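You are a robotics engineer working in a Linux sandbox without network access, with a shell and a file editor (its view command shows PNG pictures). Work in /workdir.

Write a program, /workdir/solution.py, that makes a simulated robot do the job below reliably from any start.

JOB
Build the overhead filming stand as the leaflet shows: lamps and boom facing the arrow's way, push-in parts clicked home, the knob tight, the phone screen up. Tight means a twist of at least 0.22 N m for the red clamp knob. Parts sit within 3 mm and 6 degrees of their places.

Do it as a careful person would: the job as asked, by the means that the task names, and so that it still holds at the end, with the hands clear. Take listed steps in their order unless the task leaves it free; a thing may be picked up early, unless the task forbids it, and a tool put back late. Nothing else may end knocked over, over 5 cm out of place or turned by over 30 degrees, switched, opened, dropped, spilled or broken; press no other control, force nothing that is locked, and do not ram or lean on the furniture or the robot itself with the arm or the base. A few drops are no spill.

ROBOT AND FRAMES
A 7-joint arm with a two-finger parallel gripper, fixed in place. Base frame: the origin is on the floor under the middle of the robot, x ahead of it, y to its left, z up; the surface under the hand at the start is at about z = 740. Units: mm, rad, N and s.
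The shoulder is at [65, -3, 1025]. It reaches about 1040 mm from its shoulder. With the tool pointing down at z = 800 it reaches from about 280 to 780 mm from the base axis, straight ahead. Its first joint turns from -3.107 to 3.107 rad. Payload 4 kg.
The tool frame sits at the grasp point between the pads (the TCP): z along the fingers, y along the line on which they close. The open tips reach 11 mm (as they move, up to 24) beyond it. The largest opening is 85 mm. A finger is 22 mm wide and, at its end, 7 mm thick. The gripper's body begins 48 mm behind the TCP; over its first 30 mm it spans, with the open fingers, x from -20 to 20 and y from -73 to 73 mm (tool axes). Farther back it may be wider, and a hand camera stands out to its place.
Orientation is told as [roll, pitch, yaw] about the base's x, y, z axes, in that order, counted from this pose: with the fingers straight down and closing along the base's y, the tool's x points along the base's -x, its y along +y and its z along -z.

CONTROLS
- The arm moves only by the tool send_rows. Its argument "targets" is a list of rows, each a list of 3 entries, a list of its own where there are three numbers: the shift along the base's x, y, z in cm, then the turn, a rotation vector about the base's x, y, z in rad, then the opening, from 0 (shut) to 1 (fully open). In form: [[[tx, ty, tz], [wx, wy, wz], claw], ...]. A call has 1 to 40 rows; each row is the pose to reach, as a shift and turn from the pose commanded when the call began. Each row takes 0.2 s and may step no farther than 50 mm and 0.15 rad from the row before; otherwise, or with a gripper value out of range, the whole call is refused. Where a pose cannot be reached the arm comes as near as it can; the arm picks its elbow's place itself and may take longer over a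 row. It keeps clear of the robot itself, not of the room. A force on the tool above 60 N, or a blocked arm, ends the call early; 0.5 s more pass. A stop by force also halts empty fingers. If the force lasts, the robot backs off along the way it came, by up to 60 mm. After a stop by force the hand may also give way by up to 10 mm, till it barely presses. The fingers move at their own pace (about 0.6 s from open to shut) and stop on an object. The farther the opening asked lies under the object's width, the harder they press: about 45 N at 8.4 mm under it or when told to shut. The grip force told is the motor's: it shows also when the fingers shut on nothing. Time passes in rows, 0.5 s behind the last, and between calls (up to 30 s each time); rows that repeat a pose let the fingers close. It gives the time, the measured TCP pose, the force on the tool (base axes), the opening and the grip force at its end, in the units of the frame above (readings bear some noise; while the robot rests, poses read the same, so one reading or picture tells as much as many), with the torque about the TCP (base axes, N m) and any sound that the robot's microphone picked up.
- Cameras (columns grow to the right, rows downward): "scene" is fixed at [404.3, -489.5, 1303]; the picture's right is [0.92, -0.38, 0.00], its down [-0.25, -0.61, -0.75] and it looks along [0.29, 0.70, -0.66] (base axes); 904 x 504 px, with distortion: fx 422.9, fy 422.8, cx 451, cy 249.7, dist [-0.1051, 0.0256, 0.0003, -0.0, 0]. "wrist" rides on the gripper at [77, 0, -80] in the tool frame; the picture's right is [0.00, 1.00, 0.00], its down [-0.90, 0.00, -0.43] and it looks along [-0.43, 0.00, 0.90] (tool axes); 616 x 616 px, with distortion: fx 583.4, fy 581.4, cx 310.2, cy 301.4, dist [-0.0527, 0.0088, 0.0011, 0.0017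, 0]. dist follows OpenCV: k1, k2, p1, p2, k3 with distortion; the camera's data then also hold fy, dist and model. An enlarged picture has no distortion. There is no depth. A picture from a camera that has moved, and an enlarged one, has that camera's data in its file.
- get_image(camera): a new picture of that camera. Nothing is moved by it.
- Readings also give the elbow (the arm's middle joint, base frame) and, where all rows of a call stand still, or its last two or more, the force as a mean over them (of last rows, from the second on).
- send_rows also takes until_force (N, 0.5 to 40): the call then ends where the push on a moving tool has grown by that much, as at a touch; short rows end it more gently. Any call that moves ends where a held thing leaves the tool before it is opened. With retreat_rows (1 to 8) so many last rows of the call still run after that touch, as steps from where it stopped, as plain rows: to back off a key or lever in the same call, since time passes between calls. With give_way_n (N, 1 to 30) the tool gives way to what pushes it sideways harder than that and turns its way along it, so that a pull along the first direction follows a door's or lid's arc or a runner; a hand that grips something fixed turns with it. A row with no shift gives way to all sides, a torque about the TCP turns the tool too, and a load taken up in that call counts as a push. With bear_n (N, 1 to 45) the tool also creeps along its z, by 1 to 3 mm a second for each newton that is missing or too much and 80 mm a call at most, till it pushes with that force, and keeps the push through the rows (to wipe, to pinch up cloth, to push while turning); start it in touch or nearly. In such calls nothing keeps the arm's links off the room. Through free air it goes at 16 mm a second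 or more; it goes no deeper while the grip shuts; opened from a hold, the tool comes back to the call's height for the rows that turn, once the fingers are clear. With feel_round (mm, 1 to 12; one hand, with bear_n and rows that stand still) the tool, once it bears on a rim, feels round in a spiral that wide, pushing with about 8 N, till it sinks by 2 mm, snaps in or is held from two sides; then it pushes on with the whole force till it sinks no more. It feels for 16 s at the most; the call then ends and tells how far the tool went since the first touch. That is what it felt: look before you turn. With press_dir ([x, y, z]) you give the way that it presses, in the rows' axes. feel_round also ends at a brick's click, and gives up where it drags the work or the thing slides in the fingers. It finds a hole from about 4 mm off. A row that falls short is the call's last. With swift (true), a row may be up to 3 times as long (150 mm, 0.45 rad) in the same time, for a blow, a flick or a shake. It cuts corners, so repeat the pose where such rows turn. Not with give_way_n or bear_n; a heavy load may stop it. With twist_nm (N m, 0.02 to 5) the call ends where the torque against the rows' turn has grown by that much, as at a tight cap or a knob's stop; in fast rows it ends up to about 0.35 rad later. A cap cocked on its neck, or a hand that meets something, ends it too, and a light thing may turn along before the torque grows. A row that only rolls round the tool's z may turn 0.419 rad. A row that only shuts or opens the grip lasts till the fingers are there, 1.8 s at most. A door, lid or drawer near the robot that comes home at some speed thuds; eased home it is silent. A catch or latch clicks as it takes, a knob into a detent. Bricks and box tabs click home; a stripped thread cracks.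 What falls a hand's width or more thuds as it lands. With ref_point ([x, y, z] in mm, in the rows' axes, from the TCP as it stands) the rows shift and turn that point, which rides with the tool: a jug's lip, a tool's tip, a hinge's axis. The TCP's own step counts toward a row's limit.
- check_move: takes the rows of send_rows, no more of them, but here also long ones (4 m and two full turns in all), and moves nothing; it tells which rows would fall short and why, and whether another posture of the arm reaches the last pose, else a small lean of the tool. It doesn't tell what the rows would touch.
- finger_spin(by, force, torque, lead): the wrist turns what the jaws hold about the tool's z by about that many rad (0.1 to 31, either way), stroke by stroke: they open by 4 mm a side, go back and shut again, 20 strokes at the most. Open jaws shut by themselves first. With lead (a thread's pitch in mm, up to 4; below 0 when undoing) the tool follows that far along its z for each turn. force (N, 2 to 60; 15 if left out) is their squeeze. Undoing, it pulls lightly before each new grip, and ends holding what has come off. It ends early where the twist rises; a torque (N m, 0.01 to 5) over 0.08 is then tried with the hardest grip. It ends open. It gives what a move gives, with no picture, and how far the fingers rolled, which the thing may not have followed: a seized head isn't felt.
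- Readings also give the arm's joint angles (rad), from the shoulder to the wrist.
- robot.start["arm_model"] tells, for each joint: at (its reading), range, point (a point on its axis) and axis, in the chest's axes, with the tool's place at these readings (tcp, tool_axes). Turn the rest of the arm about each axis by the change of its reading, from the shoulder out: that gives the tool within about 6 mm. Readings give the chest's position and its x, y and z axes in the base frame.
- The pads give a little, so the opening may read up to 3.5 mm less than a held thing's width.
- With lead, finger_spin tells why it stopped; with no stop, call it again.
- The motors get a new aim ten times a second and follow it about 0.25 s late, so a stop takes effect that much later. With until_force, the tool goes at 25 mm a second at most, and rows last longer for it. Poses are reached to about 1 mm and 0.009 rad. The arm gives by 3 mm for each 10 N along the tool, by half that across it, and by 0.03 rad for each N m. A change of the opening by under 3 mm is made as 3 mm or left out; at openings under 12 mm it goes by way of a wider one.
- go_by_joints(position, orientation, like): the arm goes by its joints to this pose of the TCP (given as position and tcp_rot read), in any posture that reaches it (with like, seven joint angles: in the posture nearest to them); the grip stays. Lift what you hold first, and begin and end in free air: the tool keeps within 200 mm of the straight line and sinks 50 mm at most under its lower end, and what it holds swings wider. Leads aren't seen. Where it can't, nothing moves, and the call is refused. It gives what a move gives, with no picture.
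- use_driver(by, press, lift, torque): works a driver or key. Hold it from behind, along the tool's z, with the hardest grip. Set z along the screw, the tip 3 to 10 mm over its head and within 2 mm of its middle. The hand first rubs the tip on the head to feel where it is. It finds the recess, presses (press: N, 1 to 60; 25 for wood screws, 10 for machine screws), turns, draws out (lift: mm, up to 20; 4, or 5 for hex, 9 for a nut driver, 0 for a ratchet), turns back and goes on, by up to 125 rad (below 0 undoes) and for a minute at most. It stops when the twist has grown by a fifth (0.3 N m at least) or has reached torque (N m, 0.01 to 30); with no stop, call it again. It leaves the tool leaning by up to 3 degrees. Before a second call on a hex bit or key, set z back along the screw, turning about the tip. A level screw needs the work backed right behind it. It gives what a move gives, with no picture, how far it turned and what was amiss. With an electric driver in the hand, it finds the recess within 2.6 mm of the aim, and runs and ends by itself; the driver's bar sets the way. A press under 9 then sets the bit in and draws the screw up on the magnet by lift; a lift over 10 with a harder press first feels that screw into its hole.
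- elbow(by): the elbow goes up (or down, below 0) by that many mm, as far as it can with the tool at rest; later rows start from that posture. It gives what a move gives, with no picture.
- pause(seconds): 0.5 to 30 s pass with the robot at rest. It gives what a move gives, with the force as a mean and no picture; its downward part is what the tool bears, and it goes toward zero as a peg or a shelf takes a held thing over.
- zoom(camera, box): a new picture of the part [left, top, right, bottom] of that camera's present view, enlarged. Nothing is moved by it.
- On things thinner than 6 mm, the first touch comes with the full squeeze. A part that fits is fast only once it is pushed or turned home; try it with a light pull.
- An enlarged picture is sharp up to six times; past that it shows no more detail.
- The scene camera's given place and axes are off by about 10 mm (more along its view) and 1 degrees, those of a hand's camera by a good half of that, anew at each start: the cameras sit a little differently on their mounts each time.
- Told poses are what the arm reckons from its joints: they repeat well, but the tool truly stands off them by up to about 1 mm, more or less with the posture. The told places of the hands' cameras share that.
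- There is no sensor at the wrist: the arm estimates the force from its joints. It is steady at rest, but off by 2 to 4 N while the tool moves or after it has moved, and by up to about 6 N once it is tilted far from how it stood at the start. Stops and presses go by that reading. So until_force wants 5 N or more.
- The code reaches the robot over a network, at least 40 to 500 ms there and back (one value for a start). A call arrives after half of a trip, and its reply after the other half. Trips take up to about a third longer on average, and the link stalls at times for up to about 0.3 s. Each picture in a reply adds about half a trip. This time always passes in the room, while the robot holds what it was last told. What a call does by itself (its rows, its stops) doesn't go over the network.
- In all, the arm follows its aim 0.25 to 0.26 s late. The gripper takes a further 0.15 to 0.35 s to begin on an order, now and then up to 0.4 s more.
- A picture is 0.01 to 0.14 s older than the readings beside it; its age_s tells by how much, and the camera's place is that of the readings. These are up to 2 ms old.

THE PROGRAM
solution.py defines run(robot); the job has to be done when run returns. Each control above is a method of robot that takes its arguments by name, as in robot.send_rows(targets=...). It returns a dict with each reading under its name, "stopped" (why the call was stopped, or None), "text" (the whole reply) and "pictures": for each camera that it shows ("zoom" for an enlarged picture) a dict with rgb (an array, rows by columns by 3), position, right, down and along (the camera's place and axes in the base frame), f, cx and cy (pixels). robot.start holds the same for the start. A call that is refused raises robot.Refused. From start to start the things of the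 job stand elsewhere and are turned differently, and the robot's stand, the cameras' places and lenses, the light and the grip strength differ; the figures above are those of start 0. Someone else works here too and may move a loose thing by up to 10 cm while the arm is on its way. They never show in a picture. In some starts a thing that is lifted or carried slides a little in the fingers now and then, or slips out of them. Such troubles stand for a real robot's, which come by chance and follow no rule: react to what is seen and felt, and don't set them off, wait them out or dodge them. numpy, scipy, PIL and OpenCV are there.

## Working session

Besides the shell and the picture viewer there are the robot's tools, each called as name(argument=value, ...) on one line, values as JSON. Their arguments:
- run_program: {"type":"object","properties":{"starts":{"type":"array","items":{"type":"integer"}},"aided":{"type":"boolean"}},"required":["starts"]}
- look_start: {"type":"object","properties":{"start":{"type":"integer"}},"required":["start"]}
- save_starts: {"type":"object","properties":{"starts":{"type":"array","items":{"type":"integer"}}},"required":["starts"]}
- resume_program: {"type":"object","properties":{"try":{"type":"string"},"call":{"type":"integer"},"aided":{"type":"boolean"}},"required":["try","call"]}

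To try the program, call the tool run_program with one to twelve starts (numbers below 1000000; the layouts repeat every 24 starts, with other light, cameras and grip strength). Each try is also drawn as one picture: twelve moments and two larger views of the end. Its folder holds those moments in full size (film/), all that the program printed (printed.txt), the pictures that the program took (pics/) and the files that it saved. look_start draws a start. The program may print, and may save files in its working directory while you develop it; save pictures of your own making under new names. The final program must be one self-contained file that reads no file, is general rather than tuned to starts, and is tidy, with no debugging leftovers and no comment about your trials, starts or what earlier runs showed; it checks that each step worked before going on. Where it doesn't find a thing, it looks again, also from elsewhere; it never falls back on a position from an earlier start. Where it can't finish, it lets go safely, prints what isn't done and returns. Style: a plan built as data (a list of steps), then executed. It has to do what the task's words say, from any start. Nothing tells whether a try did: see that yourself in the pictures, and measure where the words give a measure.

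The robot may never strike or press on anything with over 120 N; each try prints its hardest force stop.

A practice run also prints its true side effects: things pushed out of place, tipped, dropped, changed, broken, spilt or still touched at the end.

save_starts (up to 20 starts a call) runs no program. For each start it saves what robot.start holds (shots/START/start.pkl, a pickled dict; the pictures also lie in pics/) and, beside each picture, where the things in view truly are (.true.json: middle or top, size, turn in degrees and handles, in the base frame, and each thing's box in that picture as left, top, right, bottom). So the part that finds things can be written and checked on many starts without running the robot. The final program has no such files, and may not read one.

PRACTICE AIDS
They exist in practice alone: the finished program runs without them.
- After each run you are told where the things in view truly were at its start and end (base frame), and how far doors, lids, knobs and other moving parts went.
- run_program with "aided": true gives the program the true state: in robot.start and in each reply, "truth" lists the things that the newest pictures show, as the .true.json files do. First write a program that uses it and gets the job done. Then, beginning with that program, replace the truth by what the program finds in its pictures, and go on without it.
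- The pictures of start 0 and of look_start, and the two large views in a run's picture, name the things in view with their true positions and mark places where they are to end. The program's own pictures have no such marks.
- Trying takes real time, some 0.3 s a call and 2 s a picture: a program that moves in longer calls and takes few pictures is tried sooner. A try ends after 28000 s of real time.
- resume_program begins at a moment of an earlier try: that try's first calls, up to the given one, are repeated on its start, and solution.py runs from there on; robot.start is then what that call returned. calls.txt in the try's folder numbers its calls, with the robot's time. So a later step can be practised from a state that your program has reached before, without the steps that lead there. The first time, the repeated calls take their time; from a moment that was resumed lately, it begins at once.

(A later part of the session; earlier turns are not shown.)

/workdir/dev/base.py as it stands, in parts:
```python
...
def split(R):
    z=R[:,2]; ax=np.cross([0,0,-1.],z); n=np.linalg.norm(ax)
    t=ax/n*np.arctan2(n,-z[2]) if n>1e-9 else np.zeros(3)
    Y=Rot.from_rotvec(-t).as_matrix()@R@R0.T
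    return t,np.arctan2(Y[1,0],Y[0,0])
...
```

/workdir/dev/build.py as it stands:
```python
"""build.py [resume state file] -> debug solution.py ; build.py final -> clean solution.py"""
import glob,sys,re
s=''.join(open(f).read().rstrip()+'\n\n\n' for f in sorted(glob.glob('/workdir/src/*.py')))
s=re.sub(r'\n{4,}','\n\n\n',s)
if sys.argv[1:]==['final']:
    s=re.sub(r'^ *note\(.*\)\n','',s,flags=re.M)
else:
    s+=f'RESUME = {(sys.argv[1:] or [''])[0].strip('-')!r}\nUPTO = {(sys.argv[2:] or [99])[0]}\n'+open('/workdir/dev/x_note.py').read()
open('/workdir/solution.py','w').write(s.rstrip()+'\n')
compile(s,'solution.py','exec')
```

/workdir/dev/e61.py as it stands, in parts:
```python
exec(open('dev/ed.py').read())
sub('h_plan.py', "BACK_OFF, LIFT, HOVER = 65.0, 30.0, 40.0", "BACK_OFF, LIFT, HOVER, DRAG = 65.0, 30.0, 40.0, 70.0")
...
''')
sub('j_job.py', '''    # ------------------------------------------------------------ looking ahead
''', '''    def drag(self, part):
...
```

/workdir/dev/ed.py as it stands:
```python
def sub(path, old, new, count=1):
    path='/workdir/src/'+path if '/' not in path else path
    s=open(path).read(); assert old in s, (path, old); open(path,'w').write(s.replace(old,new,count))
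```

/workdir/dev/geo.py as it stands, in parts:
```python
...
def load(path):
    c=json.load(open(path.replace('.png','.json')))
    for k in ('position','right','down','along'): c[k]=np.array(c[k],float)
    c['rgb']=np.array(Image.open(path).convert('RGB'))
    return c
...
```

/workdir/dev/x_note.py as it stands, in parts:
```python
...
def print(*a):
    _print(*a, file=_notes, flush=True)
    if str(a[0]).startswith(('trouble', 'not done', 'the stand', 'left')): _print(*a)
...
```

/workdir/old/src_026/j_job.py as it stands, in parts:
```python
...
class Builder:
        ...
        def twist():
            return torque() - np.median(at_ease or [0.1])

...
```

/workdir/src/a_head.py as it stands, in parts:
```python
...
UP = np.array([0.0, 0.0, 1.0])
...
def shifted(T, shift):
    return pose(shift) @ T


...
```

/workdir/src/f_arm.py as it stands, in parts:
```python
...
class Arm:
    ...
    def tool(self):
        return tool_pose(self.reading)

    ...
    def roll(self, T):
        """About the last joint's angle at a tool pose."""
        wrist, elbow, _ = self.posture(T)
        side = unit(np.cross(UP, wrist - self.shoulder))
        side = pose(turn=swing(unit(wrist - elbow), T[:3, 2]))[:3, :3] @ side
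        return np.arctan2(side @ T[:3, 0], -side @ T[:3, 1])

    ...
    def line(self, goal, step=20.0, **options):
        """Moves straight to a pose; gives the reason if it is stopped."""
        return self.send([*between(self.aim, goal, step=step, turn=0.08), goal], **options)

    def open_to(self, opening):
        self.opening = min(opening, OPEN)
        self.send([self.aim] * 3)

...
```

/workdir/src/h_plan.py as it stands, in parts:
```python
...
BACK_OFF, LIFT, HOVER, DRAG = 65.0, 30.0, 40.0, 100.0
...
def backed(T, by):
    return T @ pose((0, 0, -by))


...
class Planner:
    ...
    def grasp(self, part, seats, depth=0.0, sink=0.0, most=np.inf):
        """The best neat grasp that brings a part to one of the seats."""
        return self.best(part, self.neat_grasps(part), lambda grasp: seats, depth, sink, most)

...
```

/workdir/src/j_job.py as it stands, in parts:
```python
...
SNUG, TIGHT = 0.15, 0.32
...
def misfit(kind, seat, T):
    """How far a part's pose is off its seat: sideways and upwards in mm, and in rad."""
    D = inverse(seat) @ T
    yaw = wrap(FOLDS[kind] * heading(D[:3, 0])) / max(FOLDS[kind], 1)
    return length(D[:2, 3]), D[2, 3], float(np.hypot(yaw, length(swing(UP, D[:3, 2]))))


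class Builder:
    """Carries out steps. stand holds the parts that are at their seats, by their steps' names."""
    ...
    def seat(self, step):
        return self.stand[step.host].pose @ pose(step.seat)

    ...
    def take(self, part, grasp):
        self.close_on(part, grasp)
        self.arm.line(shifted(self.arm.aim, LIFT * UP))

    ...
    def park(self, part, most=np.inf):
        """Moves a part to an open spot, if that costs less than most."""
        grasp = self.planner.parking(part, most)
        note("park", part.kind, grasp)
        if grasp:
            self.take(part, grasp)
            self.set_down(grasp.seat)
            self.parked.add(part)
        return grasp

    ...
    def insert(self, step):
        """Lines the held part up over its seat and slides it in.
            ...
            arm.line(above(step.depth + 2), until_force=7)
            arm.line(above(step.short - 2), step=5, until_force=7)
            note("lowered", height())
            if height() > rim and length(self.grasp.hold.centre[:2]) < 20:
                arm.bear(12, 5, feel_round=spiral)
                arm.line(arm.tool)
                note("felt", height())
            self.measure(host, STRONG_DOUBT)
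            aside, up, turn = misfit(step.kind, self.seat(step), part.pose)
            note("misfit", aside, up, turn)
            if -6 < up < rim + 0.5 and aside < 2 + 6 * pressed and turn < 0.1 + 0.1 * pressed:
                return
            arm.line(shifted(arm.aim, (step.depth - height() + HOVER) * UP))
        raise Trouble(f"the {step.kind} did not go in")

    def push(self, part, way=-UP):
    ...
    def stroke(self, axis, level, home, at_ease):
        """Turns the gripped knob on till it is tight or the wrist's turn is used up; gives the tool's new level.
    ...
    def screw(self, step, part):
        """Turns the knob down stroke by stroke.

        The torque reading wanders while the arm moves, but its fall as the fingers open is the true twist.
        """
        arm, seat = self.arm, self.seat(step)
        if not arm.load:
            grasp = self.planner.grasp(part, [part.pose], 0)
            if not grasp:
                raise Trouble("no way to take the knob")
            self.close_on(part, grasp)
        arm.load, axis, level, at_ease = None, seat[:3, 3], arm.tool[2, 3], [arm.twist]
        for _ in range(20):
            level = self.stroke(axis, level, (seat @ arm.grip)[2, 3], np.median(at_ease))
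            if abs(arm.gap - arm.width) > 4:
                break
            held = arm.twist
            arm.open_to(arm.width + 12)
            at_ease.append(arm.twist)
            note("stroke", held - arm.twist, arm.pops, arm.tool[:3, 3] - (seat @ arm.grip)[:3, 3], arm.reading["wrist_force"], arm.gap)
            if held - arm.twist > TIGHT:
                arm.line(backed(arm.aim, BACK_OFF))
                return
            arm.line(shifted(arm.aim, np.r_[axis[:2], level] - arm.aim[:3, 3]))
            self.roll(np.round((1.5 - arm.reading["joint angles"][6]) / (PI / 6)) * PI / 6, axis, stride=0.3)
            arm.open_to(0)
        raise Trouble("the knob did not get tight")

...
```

View /workdir/runs/035_start112/film.png

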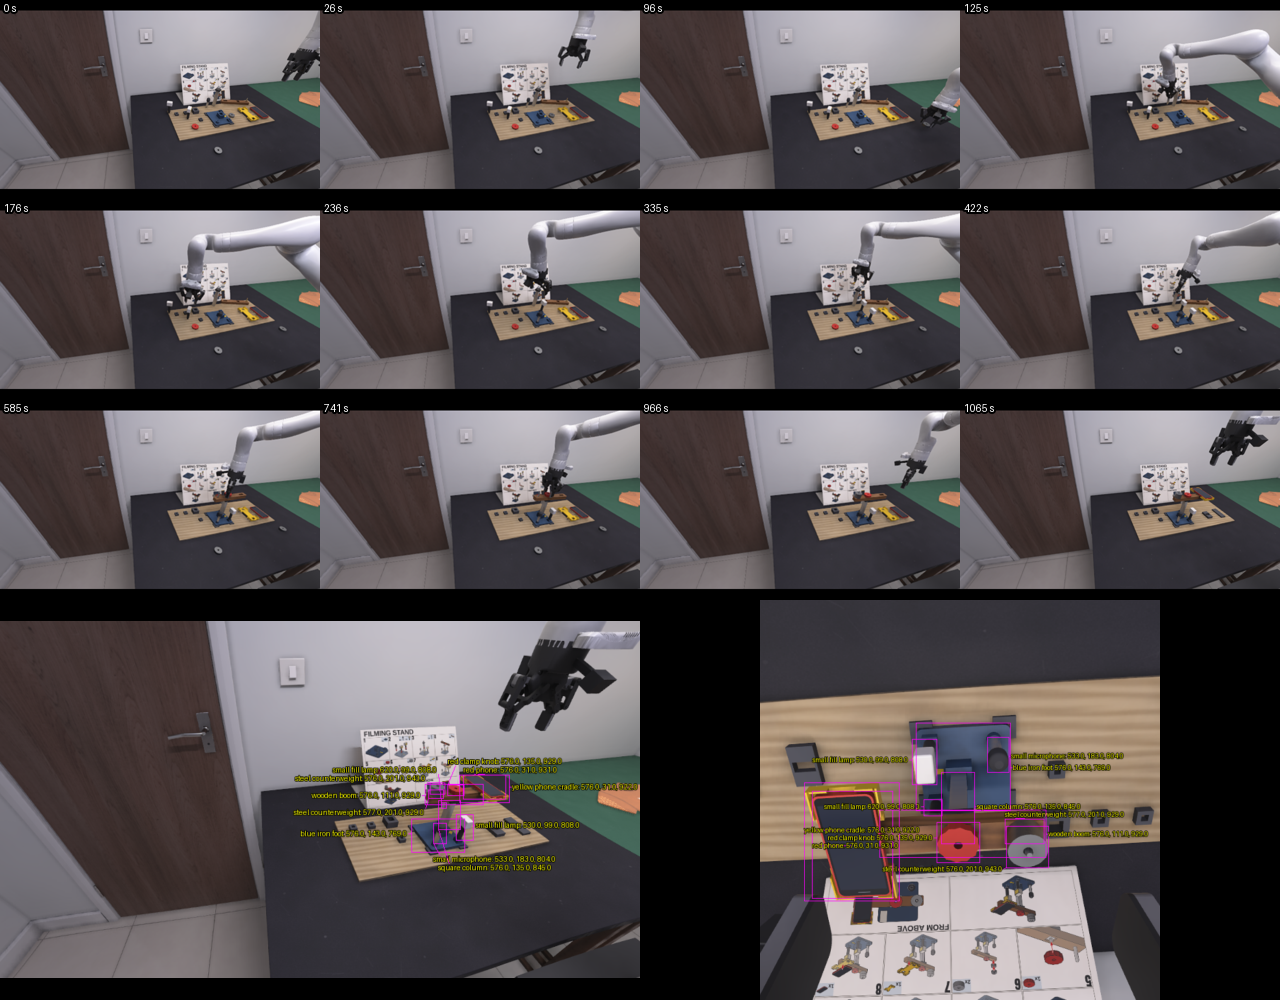

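```bash
cd /workdir; awk '{print $1,$2,$4}' runs/035_start112/calls.txt | sed -n 255,400p | awk '{printf "%s:%s:%s ", $1,$2,substr($3,1,1)} END {print ""}'; ls runs/035_start112/pics | grep png | tr '\n' ' '; python3 - <<'E'
from PIL import Image
ims=[Image.open(f'/workdir/runs/035_start{s}/film.png').crop((760,600,1160,1000)) for s in range(109,121)]
W=Image.new('RGB',(1600,1200))
for i,im in enumerate(ims): W.paste(im,(400*(i%4),400*(i//4)))
W.save('/workdir/pics/ends035.png')
E
```

```text
255:524.1:g 256:527.1:s 257:527.2:g 258:533.1:s 259:537.7:s 260:539.5:s 261:539.6:g 262:543.1:s 263:545.2:s 264:546.4:s 265:551.0:s 266:551.1:z 267:552.9:s 268:555.1:s 269:555.2:z 270:556.9:s 271:558.1:s 272:558.2:z 273:559.8:s 274:562.6:s 275:563.8:s 276:565.8:s 277:566.8:s 278:570.6:s 279:572.6:s 280:573.6:s 281:574.9:s 282:575.9:s 283:576.8:s 284:577.8:s 285:578.9:s 286:579.9:s 287:581.0:s 288:582.2:s 289:583.2:s 290:584.2:s 291:585.2:s 292:586.2:s 293:587.5:s 294:588.5:s 295:589.6:s 296:590.6:s 297:591.7:s 298:592.7:s 299:593.8:s 300:595.0:s 301:596.2:s 302:597.4:s 303:598.6:s 304:600.6:s 305:602.2:s 306:606.8:s 307:606.9:g 308:610.2:s 309:610.3:g 310:612.1:s 311:613.7:s 312:617.1:s 313:618.5:s 314:621.3:s 315:621.4:g 316:623.9:s 317:624.0:g 318:627.6:s 319:627.6:g 320:631.1:s 321:632.7:s 322:633.9:s 323:635.1:s 324:635.2:z 325:637.0:s 326:638.6:s 327:638.7:z 328:640.5:s 329:641.6:s 330:658.8:s 331:659.8:s 332:659.9:z 333:661.6:s 334:661.7:z 335:663.3:s 336:665.0:s 337:665.0:z 338:667.4:s 339:668.6:s 340:668.6:z 341:670.3:s 342:678.3:s 343:680.5:s 344:682.9:s 345:683.9:s 346:687.7:s 347:689.5:s 348:690.5:s 349:700.5:s 350:702.3:s 351:704.1:s 352:705.1:s 353:708.9:s 354:711.0:s 355:712.0:s 356:719.6:s 357:721.2:s 358:723.0:s 359:724.0:s 360:727.9:s 361:729.9:s 362:730.9:s 363:740.5:s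 364:742.3:s 365:744.3:s 366:745.3:s 367:749.1:s 368:750.9:s 369:751.9:s 370:761.1:s 371:763.3:s 372:765.3:s 373:766.3:s 374:770.1:s 375:771.7:s 376:772.7:s 377:780.3:s 378:782.3:s 379:784.3:s 380:785.3:s 381:789.2:s 382:791.0:s 383:792.0:s 384:799.6:s 385:800.8:s 386:802.0:s 387:804.0:s 388:806.0:s 389:807.0:s 390:811.0:s 391:812.8:s 392:813.8:s 393:817.7:s 394:818.9:s 395:820.1:s 396:821.3:s 397:822.5:s 398:823.7:s 399:824.9:s 400:826.9:s 
000_scene.png 000_wrist.png 003_wrist.png 006_zoom.png 008_zoom.png 011_zoom.png 013_zoom.png 016_zoom.png 018_wrist.png 021_wrist.png 023_wrist.png 025_wrist.png 028_wrist.png 030_wrist.png 032_wrist.png 035_wrist.png 037_wrist.png 040_wrist.png 042_wrist.png 045_wrist.png 052_zoom.png 061_wrist.png 063_wrist.png 066_wrist.png 072_zoom.png 076_zoom.png 079_zoom.png 085_wrist.png 095_wrist.png 097_wrist.png 099_wrist.png 102_wrist.png 104_wrist.png 106_wrist.png 109_wrist.png 115_zoom.png 118_zoom.png 124_zoom.png 130_wrist.png 140_wrist.png 142_wrist.png 144_wrist.png 146_wrist.png 151_wrist.png 159_zoom.png 162_zoom.png 166_zoom.png 174_wrist.png 184_wrist.png 186_wrist.png 188_wrist.png 190_wrist.png 193_wrist.png 204_wrist.png 206_wrist.png 208_wrist.png 212_wrist.png 216_wrist.png 218_wrist.png 220_wrist.png 223_wrist.png 227_wrist.png 229_wrist.png 233_wrist.png 239_zoom.png 242_zoom.png 245_zoom.png 250_wrist.png 261_wrist.png 264_wrist.png 266_wrist.png 268_wrist.png 271_wrist.png 278_zoom.png 281_zoom.png 284_zoom.png 288_wrist.png 290_wrist.png 292_wrist.png 295_wrist.png 299_wrist.png 304_zoom.png 308_zoom.png 311_zoom.png 347_wrist.png 349_wrist.png 356_wrist.png 358_wrist.png 360_wrist.png 365_zoom.png 368_zoom.png 374_zoom.png 376_zoom.png 379_zoom.png 382_zoom.png 451_wrist.png 459_wrist.png 461_wrist.png 463_wrist.png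 465_wrist.png 469_wrist.png 471_wrist.png 473_wrist.png 478_zoom.png 481_zoom.png 484_zoom.png 489_wrist.png 491_wrist.png 493_wrist.png 496_wrist.png 498_wrist.png 504_zoom.png 507_zoom.png 510_zoom.png 514_wrist.png 516_wrist.png 518_wrist.png 520_wrist.png 524_wrist.png 529_zoom.png 532_zoom.png 535_zoom.png 540_wrist.png 549_wrist.png 552_wrist.png 554_wrist.png 556_wrist.png 559_wrist.png 564_zoom.png 567_zoom.png 570_zoom.png 574_wrist.png 576_wrist.png 
```

View /workdir/pics/ends035.png

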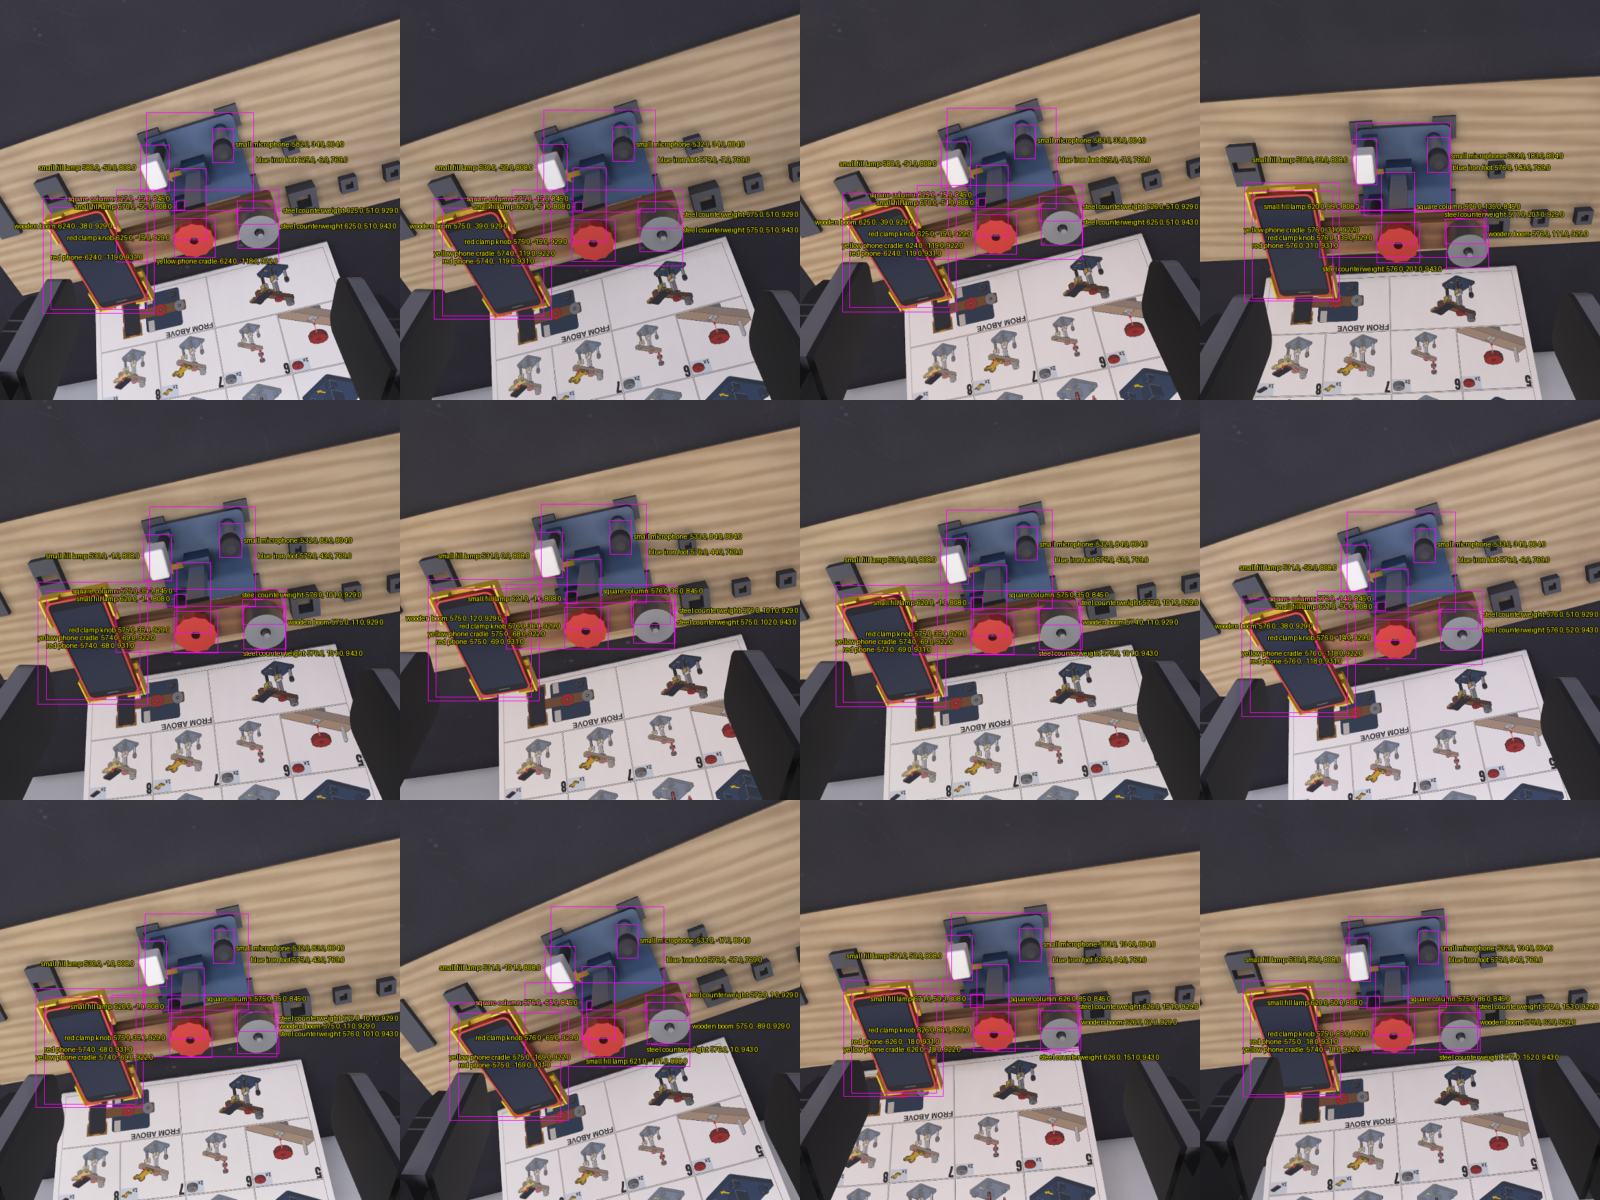

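```bash
cd /workdir; python3 - <<'E'
from PIL import Image, ImageDraw
import json
names='299_wrist 304_zoom 308_zoom 311_zoom 347_wrist 349_wrist 356_wrist 360_wrist 365_zoom 368_zoom 374_zoom 376_zoom 379_zoom 382_zoom 451_wrist'.split()
W=Image.new('RGB',(2000,1200))
for i,n in enumerate(names):
    im=Image.open(f'/workdir/runs/035_start112/pics/{n}.png').convert('RGB').resize((400,400)); ImageDraw.Draw(im).text((5,5),n,fill=(0,255,0)); W.paste(im,(400*(i%5),400*(i//5)))
    print(n, json.load(open(f'/workdir/runs/035_start112/pics/{n}.json')).get('position'))
W.save('/workdir/pics/knob112.png')
E
```

```text
299_wrist [558.9, 262.1, 921.7]
304_zoom [561.8, 52.2, 1077.4]
308_zoom [594.9, 62.2, 1033.0]
311_zoom [595.2, 62.1, 1025.9]
347_wrist [493.0, 333.7, 1139.0]
349_wrist [361.0, 139.1, 1138.7]
356_wrist [445.0, 306.1, 1248.3]
360_wrist [545.1, 205.2, 1099.6]
365_zoom [589.0, 217.8, 1077.9]
368_zoom [555.6, 209.2, 1063.3]
374_zoom [556.1, 209.0, 1062.8]
376_zoom [555.8, 208.5, 1076.1]
379_zoom [555.6, 210.4, 1060.0]
382_zoom [555.4, 209.4, 1035.5]
451_wrist [653.0, 135.0, 1073.5]
```

View /workdir/pics/knob112.png

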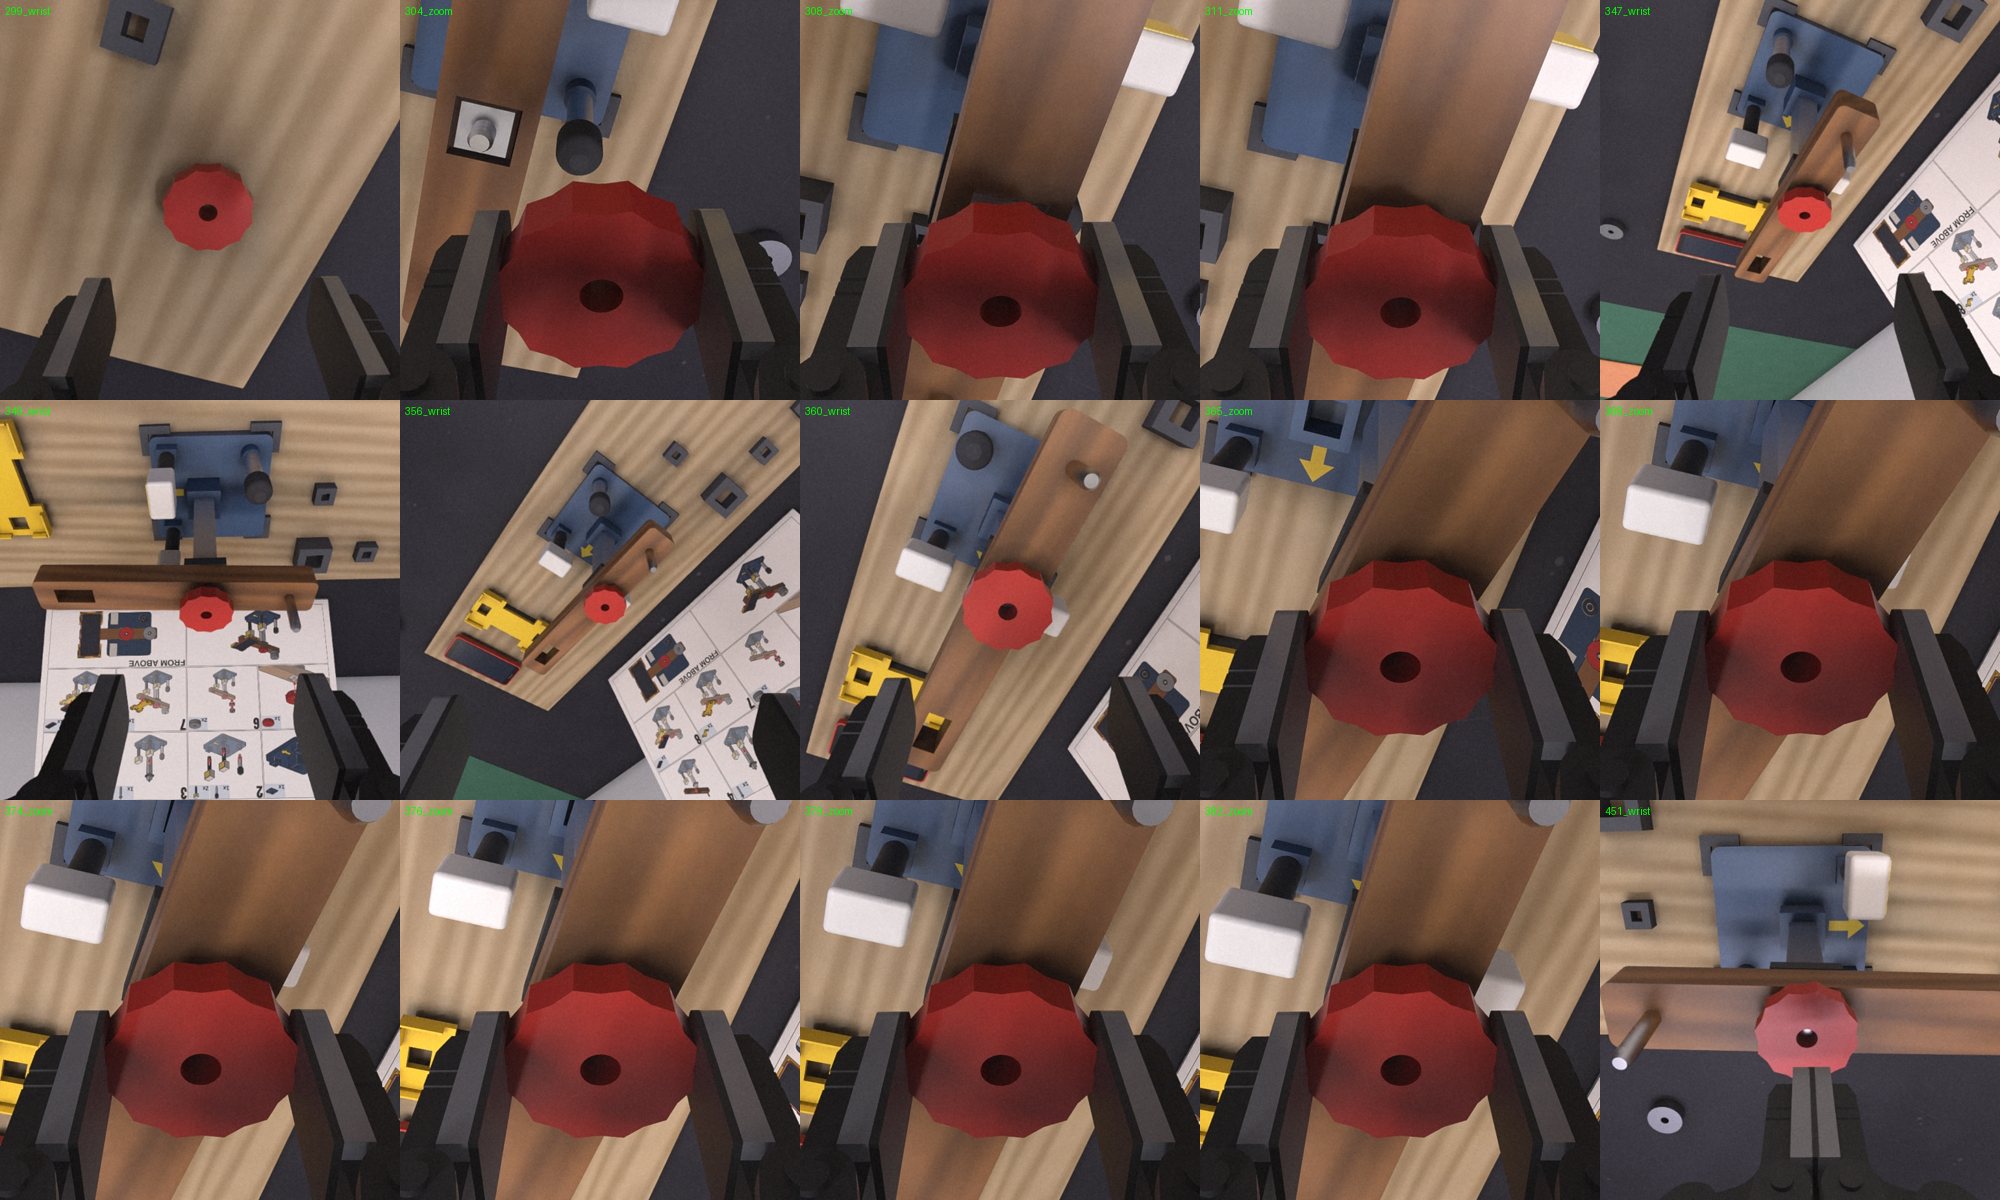

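```bash
cd /workdir; cat > solution.py <<'E'
import numpy as np
def show(tag, r):
    print(tag, r['t'], r['position'], r['tcp_rot'], 'F', r['wrist_force'], 'M', r['ft_torque'], 'gap', r['finger_gap'], 'q', r['joint angles'], r['stopped'])
    for x in r.get('truth') or []:
        if any(k in str(x) for k in ('knob', 'column', 'boom')): print('    ', x)
def run(robot):
    show('start', robot.start); print(robot.start['text'])
    show('img', robot.get_image(camera='wrist'))
    r = robot.send_rows(targets=[[[0,0,0],[0,0,0],53/85]]*3); show('open', r)
    show('img', robot.get_image(camera='wrist'))
E
```

```text
(no output)
```

resume_program(try="035_start112", call=303, aided=true)

```text
start 112: the program crashed; ended at 599 s after 1 calls; force stops 0; side effects: fs boom is still touched; fs knob is still touched; picture: runs/036_start112/film.png
truly, at the start (base frame, mm): steel counterweight middle [575.0, 39.0, 756.0], turned 179.0 degrees; steel counterweight middle [359.0, 286.0, 747.0], turned -180.0 degrees; wooden boom middle [706.0, -93.0, 776.0], turned 73.0 degrees; red phone middle [555.0, -185.0, 762.0], turned -90.0 degrees; small fill lamp middle [699.0, 449.0, 795.0], turned -26.0 degrees; small fill lamp middle [616.0, 347.0, 795.0], turned -125.0 degrees; small microphone middle [701.0, 162.0, 791.0], turned -166.0 degrees; square column middle [711.0, 96.0, 833.0], turned 35.0 degrees; red clamp knob middle [533.0, 334.0, 756.0], turned 5.0 degrees; yellow phone cradle middle [555.0, -80.0, 762.0], turned -90.0 degrees; filming stand parts board middle [595.0, 105.0, 756.0], turned -90.0 degrees; blue iron foot middle [575.0, 143.0, 769.0], turned -90.0 degrees
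truly, at the end (base frame, mm): steel counterweight middle [390.0, -218.0, 747.0], turned 178.0 degrees; steel counterweight middle [359.0, 286.0, 747.0], turned -180.0 degrees; wooden boom middle [574.0, 112.0, 929.0], turned -93.0 degrees; red phone middle [555.0, -185.0, 762.0], turned -90.0 degrees; small fill lamp middle [530.0, 100.0, 808.0], turned -90.0 degrees; small fill lamp middle [620.0, 99.0, 808.0], turned -91.0 degrees; small microphone middle [533.0, 184.0, 804.0], turned -174.0 degrees; square column middle [575.0, 135.0, 845.0], turned 90.0 degrees; red clamp knob middle [575.0, 136.0, 934.0], turned -141.0 degrees; yellow phone cradle middle [555.0, -80.0, 762.0], turned -90.0 degrees; blue iron foot middle [575.0, 143.0, 769.0], turned -90.0 degrees; filming stand parts board middle [595.0, 105.0, 756.0], turned -90.0 degrees; filming stand leaflet middle [865.0, 105.0, 873.0], turned -90.0 degrees
start 598.6 [574.9, 135.7, 944.3] [0.002, 0.005, 3.033] F [-1.7, -2.2, 15.1] M [-0.03, 0.41, 0.41] gap 40.3 q [-0.021, 0.665, -0.503, 1.33, 0.325, 1.223, -0.609] None
     {'name': 'wooden boom', 'centre': [574.0, 112.0, 929.0], 'size': [222.0, 32.0, 54.0], 'yaw': -93.0, 'tilt': 0, 'foot_top_z': [902.0, 956.0]}
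     {'name': 'square column', 'centre': [575.0, 135.0, 845.0], 'size': [34.0, 34.0, 168.0], 'yaw': 90.0, 'tilt': 0, 'foot_top_z': [761.0, 929.0]}
     {'name': 'red clamp knob', 'centre': [575.0, 136.0, 934.0], 'size': [42.0, 42.0, 14.0], 'yaw': -141.0, 'tilt': 0, 'foot_top_z': [927.0, 941.0]}
t: 598.6
position: [574.9, 135.7, 944.3]
tcp_rot: [0.002, 0.005, 3.033]
wrist_force: [-1.7, -2.2, 15.1]
ft_torque: [-0.03, 0.41, 0.41]
finger_gap: 40.3
grip_force: 39.9
joint angles: [-0.021, 0.665, -0.503, 1.33, 0.325, 1.223, -0.609]
elbow: [317.2, -11.1, 1358.1]
joints allow a turn about the tool's z of: [3.316, -4.189]
chest position: [-0.4, -0.2, 1024.9]
chest axes: [[1.0, 0.0, 0.0004], [0.0, 1.0, 0.0001], [-0.0004, -0.0001, 1.0]]
Traceback (most recent call last):
  File "solution.py", line 8, in run
    show('img', robot.get_image(camera='wrist'))
    ~~~~^^^^^^^^^^^^^^^^^^^^^^^^^^^^^^^^^^^^^^^^
  File "solution.py", line 3, in show
    print(tag, r['t'], r['position'], r['tcp_rot'], 'F', r['wrist_force'], 'M', r['ft_torque'], 'gap', r['finger_gap'], 'q', r['joint angles'], r['stopped'])
               ~^^^^^
KeyError: 't'
```

```bash
cd /workdir; python3 - <<'E'
exec(open('dev/ed.py').read())
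sub('j_job.py','''        The torque reading wanders while the arm moves, but its fall as the fingers open is the true twist.
        """''','''        The torque reading wanders while the arm moves, but its fall as the fingers open is the true twist.
        Below the level home the finger tips may rub on the boom, so a twist felt there does not count.
        """''')
sub('j_job.py','''        for _ in range(20):
            level = self.stroke(axis, level, (seat @ arm.grip)[2, 3], np.median(at_ease))
''','''        home = max((seat @ grip)[2, 3] for grip in (arm.grip, self.grasp.held))
        for _ in range(20):
            level = self.stroke(axis, level, home, np.median(at_ease))
''')
sub('j_job.py','''            if held - arm.twist > TIGHT:
                arm.line(backed(arm.aim, BACK_OFF))
                return
''','''            if held - arm.twist > TIGHT and level > home - 1:
                arm.line(backed(arm.aim, BACK_OFF))
                return
            level = max(level, home)
''')
sub('j_job.py','''            self.take(part, grasp)
            self.insert(step)
            self.stand[step.name], part.fitted = part, True
''','''            aside, up, turn = misfit(step.kind, self.seat(step), part.pose)
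            threaded = step.finish == "screw" and aside < 3 and abs(up) < step.short + 3 and turn < 0.15
            if not threaded:
                self.take(part, grasp)
                self.insert(step)
            self.stand[step.name], part.fitted = part, True
''')
E
for s in 97 99 100 104; do grep "STEP 5" runs/034_start$s/notes.txt | cut -c1-60; done; grep -h "in hand knob" runs/034_start*/notes.txt | cut -c1-70 | head -40
```

```text
STEP 5 knob after call 225 t 455.1 wall 870 cpu 78 {'elbow':
STEP 5 knob after call 220 t 441.9 wall 786 cpu 69 {'send_ro
STEP 5 knob after call 207 t 430.6 wall 774 cpu 68 {'send_ro
STEP 5 knob after call 204 t 437.0 wall 793 cpu 76 {'send_ro
  [53] in hand knob m 0.75 d [0.56 0.09 0.14] [ 0.1 -0.3 -0.2] at [550
  [55] in hand knob m 0.77 d [-0.07 -0.1   0.13] [-0.1 -0.1 -0. ] at [
  [57] in hand knob m 0.78 d [ 0.01 -0.02  0.02] [ 0.1 -0.3 -0. ] at [
  [50] in hand knob m 0.76 d [ 0.14 -0.24 -0.78] [ 0.1 -0.4 -0.2] at [
  [52] in hand knob m 0.79 d [ 0.11  0.07 -0.14] [ 0.  -0.1 -0. ] at [
  [54] in hand knob m 0.78 d [ 0.   -0.04  0.11] [ 0.3 -0.6 -0. ] at [
  [50] in hand knob m 0.72 d [0.48 0.36 0.35] [ 0.3 -0.5  0.3] at [  7
  [52] in hand knob m 0.76 d [ 0.14 -0.06 -0.25] [-0.3  0.1 -0.1] at [
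  [54] in hand knob m 0.77 d [-0.04 -0.02  0.08] [-0.1 -0.1  0. ] at [
  [50] in hand knob m 0.71 d [-0.19  0.53 -0.96] [-0.   0.1  0.1] at [
  [52] in hand knob m 0.78 d [-0.    0.19 -0.24] [ 0.1 -0.1 -0.1] at [
  [54] in hand knob m 0.77 d [-0.05  0.08 -0.1 ] [0.2 0.  0. ] at [575
  [52] in hand knob m 0.76 d [0.15 0.1  0.35] [-0.3 -0.4 -0. ] at [551
  [54] in hand knob m 0.76 d [ 0.04  0.05 -0.05] [ 0.  -0.1  0.1] at [
  [56] in hand knob m 0.77 d [-0.01 -0.    0.05] [ 0.2 -0.1 -0. ] at [
  [52] in hand knob m 0.75 d [-0.04  0.37 -0.31] [0.3 0.3 0.2] at [540
  [54] in hand knob m 0.79 d [-0.02  0.15 -0.19] [ 0.1 -0.  -0.1] at [
  [56] in hand knob m 0.79 d [-0.04  0.07 -0.01] [0.5 0.2 0. ] at [574
  [57] in hand knob m 0.77 d [-0.28  0.45  0.24] [ 0.2 -0.7 -0.3] at [
  [59] in hand knob m 0.80 d [ 0.07  0.05 -0.08] [-0.  -0.1 -0.1] at [
  [61] in hand knob m 0.78 d [-0.06 -0.09  0.15] [ 0.1 -0.3  0. ] at [
  [50] in hand knob m 0.77 d [ 0.03 -0.15 -0.66] [0.5 0.9 0.2] at [550
  [52] in hand knob m 0.77 d [ 0.01  0.14 -0.13] [0.4 0.3 0. ] at [575
  [54] in hand knob m 0.75 d [-0.01  0.01  0.04] [ 0.4 -0.3  0.1] at [
  [63] in hand knob m 0.76 d [ 0.38 -0.13 -0.12] [-0.1 -0.2 -0.1] at [
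  [65] in hand knob m 0.77 d [-0.08 -0.03  0.08] [-0.   0.   0.1] at [
  [67] in hand knob m 0.77 d [0.   0.   0.05] [ 0.3 -0.3  0. ] at [575
  [54] in hand knob m 0.74 d [ 0.06 -0.1   0.28] [-0.3 -0.1 -0. ] at [
  [56] in hand knob m 0.75 d [ 0.01  0.04 -0.02] [ 0.1 -0.   0.1] at [
  [58] in hand knob m 0.77 d [ 0.01 -0.03  0.07] [ 0.3 -0.5  0. ] at [
  [61] in hand knob m 0.77 d [-0.4   0.14 -0.45] [ 0.4 -0.  -0.1] at [
  [63] in hand knob m 0.80 d [ 0.04  0.07 -0.09] [ 0.1 -0.2  0. ] at [
  [65] in hand knob m 0.81 d [0.   0.08 0.03] [ 0.8  0.1 -0. ] at [575
  [53] in hand knob m 0.74 d [ 0.    0.27 -1.28] [1.  1.3 0.3] at [590
  [55] in hand knob m 0.77 d [-0.07  0.26 -0.33] [ 0.1  0.1 -0. ] at [
  [57] in hand knob m 0.78 d [-0.01  0.08 -0.01] [0.5 0.1 0. ] at [624
```

```bash
cd /workdir; cat > dev/x_deep.py <<'E'

_insert = Builder.insert
def _insert2(self, step):
    _insert(self, step)
    if step.kind == 'knob' and DEEP:
        arm = self.arm
        w, arm.width = arm.width, 0
        self.roll(-0.6, self.seat(step)[:3, 3])
        arm.line(arm.tool)
        arm.open_to(arm.gap + 12)
        arm.line(shifted(arm.aim, -DEEP * UP))
        arm.open_to(0)
        arm.width = w
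        arm.grip = shifted(arm.grip, -DEEP * UP)
        print('  made deep', arm.tool[:3, 3], arm.gap)
Builder.insert = _insert2
_screw = Builder.screw
_early = [EARLY]
def _screw2(self, step, part):
    if _early[0]:
        _early[0] = False
        arm = self.arm
        arm.load = None
        self.stroke(self.seat(step)[:3, 3], arm.tool[2, 3], arm.tool[2, 3] - 5.5, arm.twist)
        arm.open_to(arm.width + 12)
        arm.line(backed(arm.aim, BACK_OFF))
        return
    _screw(self, step, part)
Builder.screw = _screw2
E
python3 dev/build.py /workdir/runs/034_start100/state5.pkl 6; echo "DEEP, EARLY = 7, False" >> solution.py; cat dev/x_deep.py >> solution.py
```

```text
(no output)
```

resume_program(try="034_start100", call=207, aided=true)

```text
start 100: the program ran to its end; ended at 788 s after 229 calls; force stops 0; side effects: none; picture: runs/037_start100/film.png
truly, at the start (base frame, mm): steel counterweight middle [552.0, 116.0, 756.0], turned -58.0 degrees; steel counterweight middle [474.0, 98.0, 756.0], turned 21.0 degrees; wooden boom middle [637.0, -145.0, 776.0], turned -169.0 degrees; red phone middle [555.0, -335.0, 762.0], turned -90.0 degrees; small fill lamp middle [701.0, 201.0, 795.0], turned 30.0 degrees; small fill lamp middle [732.0, 283.0, 786.0], turned 154.0 degrees; small microphone middle [701.0, -71.0, 791.0], turned 42.0 degrees; square column middle [701.0, 25.0, 833.0], turned -122.0 degrees; red clamp knob middle [472.0, 187.0, 756.0], turned -116.0 degrees; yellow phone cradle middle [442.0, -169.0, 752.0], turned 17.0 degrees; blue iron foot middle [575.0, -7.0, 769.0], turned -90.0 degrees; filming stand parts board middle [595.0, -45.0, 756.0], turned -90.0 degrees
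truly, at the end (base frame, mm): steel counterweight middle [390.0, 273.0, 747.0], turned -50.0 degrees; steel counterweight middle [474.0, 98.0, 756.0], turned 21.0 degrees; wooden boom middle [575.0, -39.0, 929.0], turned -90.0 degrees; red phone middle [555.0, -335.0, 762.0], turned -90.0 degrees; small fill lamp middle [530.0, -51.0, 808.0], turned -90.0 degrees; small fill lamp middle [620.0, -51.0, 808.0], turned -90.0 degrees; small microphone middle [533.0, 33.0, 804.0], turned 40.0 degrees; square column middle [575.0, -15.0, 845.0], turned -90.0 degrees; red clamp knob middle [575.0, -15.0, 929.0], turned -37.0 degrees; yellow phone cradle middle [442.0, -169.0, 752.0], turned 17.0 degrees; blue iron foot middle [576.0, -7.0, 769.0], turned -90.0 degrees
left []
```

```bash
cd /workdir; grep -v "^      >" runs/037_start100/notes.txt | cut -c1-240; python3 dev/build.py /workdir/runs/034_start100/state5.pkl 6; echo "DEEP, EARLY = 0, True" >> solution.py; cat dev/x_deep.py >> solution.py
```

```text
STEP 5 knob after call 207 t 430.8 wall 447 cpu 1 {}
  [1] locate knob m 0.64 d [ 0.37 -0.13 -0.6 ] [-0.  0.  0.] at [472.13 187.33 749.21] rpy [-0.  -0.   4.4]
  grasp cost 0.00 w 40.6 skew 0.00 open 60.6 grip [-0.   -0.   26.48] rpy [ 0.  0. 45.]
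  [2] before grasp knob m 0.84 d [ 0.21 -0.04  0.32] [ 0.3 -0.1  0. ] at [472.33 187.29 749.53] rpy [  0.2   0.3 -85.5]
  [3] in hand knob m 0.75 d [0.7  0.21 0.11] [ 0.2 -0.4 -0.1] at [550.26  10.2  969.85] rpy [  0.3   0.3 -89.8]
  [4] host column m 0.87 d [ 0.16 -0.09  0.25] [ 0.  0. -0.] at [575.09 -14.89 762.32] rpy [  0.   -0.  -89.8]
  [5] in hand knob m 0.77 d [-0.07 -0.1   0.14] [-0.1 -0.1  0. ] at [574.85 -15.01 933.66] rpy [  0.2  -0.3 -89.8]
  [6] host column m 0.42 d [ 0.09 -0.05  0.  ] [ 0.  0. -0.] at [575.18 -14.94 762.32] rpy [  0.   -0.  -89.9]
  lowered 5.54
  [7] in hand knob m 0.78 d [-0.04 -0.02  0.1 ] [ 0.4 -0.2 -0. ] at [575.65 -14.93 928.79] rpy [  0.5   0.2 -89.8]
  [8] host column m 0.42 d [ 0.14 -0.13  0.01] [ 0.  0. -0.] at [575.32 -15.07 762.33] rpy [ -0.   -0.  -89.9]
  misfit 0.33 5.46 0.01
  made deep [574.4 -15.2 947.5] 40.3
  twists [] -0.4
  stroke -0.02 0 [-0.65 -0.33  5.04] [0.2, 1.8, -0.4] 52.6
  twists [ 0.07  0.   -0.04  0.11  0.05  0.07  0.23  0.11  0.05  0.05 -0.08 -0.03  0.02 -0.01  0.12  0.12  0.    0.13  0.04] 6.0
  stroke 0.04 0 [ 0.75 -0.13  5.94] [0.8, 2.7, -0.6] 52.6
  twists [-0.05 -0.01  0.02  0.09  0.06  0.04  0.    0.    0.09  0.07  0.1   0.07 -0.05 -0.07  0.14  0.   -0.03  0.02] 3.5
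  stroke 0.03 0 [ 0.45 -0.13  6.14] [1.4, 1.6, -2.8] 52.6
  twists [ 0.08  0.06  0.04 -0.04  0.02  0.14  0.08  0.06  0.06  0.06  0.04  0.12  0.01  0.08  0.08  0.14  0.04  0.12] 6.4
  stroke 0.01 0 [0.75 0.17 5.94] [-0.1, 1.0, 0.0] 52.6
  twists [-0.01  0.09 -0.06  0.03  0.04 -0.01 -0.01  0.12  0.01  0.07 -0.08  0.15  0.03  0.01 -0.1  -0.1   0.04 -0.08] 7.0
  stroke -0.02 0 [ 0.45 -0.23  6.34] [0.1, 2.6, -0.5] 52.9
  twists [ 0.1  -0.02  0.08 -0.08  0.04  0.12  0.02 -0.05  0.14  0.04 -0.01  0.12  0.08  0.04  0.04 -0.05  0.02  0.08] 4.2
  stroke 0.01 0 [ 0.45 -0.33  5.44] [1.2, 3.6, -0.8] 52.9
  twists [ 0.09 -0.04  0.09  0.09 -0.1   0.09 -0.06  0.08 -0.06 -0.1  -0.01 -0.03  0.05  0.07  0.    0.11  0.09  0.06] 6.5
  stroke 0.01 0 [0.45 0.37 6.14] [0.2, 0.3, 0.0] 52.9
  twists [ 0.08  0.04  0.1  -0.    0.08  0.02  0.02  0.06  0.12 -0.05  0.12 -0.    0.02 -0.02 -0.    0.    0.06  0.02 -0.05] 5.6
  stroke 0.02 0 [ 0.75 -0.03  6.14] [-0.6, 2.4, -0.8] 52.9
  twists [ 0.09  0.04  0.06 -0.11  0.18  0.1   0.1   0.1  -0.04  0.    0.08  0.07 -0.02  0.07  0.15  0.08  0.06  0.   -0.03] 6.8
  stroke 0.02 0 [0.65 0.17 5.74] [0.6, 2.2, 0.2] 52.9
  twists [0.11 0.12 0.4  0.48] 6.1
  stroke 0.46 0 [0.35 0.17 6.54] [1.0, 1.4, -1.0] 52.9
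  [9] inspect knob m 0.61 d [-0.41 -0.24 -6.22] [-0.5  0.7 -7.5] at [575.23 -15.17 922.57] rpy [ -0.2  -0.4 -97.4]
  [10] stand boom m 0.80 d [-0.08 -0.7  -1.17] [-2.6  0.  -1. ] at [575.25 -15.34 902.6 ] rpy [  0.5   0.  -90.4]
  result 0.16 -0.76 0.01
left []
```

resume_program(try="034_start100", call=207, aided=true)

```text
start 100: the program ran to its end; ended at 721 s after 132 calls; force stops 0; side effects: none; picture: runs/038_start100/film.png
truly, at the start (base frame, mm): steel counterweight middle [552.0, 116.0, 756.0], turned -58.0 degrees; steel counterweight middle [474.0, 98.0, 756.0], turned 21.0 degrees; wooden boom middle [637.0, -145.0, 776.0], turned -169.0 degrees; red phone middle [555.0, -335.0, 762.0], turned -90.0 degrees; small fill lamp middle [701.0, 201.0, 795.0], turned 30.0 degrees; small fill lamp middle [732.0, 283.0, 786.0], turned 154.0 degrees; small microphone middle [701.0, -71.0, 791.0], turned 42.0 degrees; square column middle [701.0, 25.0, 833.0], turned -122.0 degrees; red clamp knob middle [472.0, 187.0, 756.0], turned -116.0 degrees; yellow phone cradle middle [442.0, -169.0, 752.0], turned 17.0 degrees; blue iron foot middle [575.0, -7.0, 769.0], turned -90.0 degrees; filming stand parts board middle [595.0, -45.0, 756.0], turned -90.0 degrees
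truly, at the end (base frame, mm): steel counterweight middle [390.0, 273.0, 747.0], turned -50.0 degrees; steel counterweight middle [474.0, 98.0, 756.0], turned 21.0 degrees; wooden boom middle [575.0, -39.0, 929.0], turned -90.0 degrees; red phone middle [555.0, -335.0, 762.0], turned -90.0 degrees; small fill lamp middle [530.0, -51.0, 808.0], turned -90.0 degrees; small fill lamp middle [620.0, -51.0, 808.0], turned -90.0 degrees; small microphone middle [533.0, 33.0, 804.0], turned 40.0 degrees; square column middle [576.0, -15.0, 845.0], turned -90.0 degrees; red clamp knob middle [576.0, -15.0, 929.0], turned -32.0 degrees; yellow phone cradle middle [442.0, -169.0, 752.0], turned 17.0 degrees; blue iron foot middle [576.0, -7.0, 769.0], turned -90.0 degrees
trouble: the knob is not in its place
left []
```

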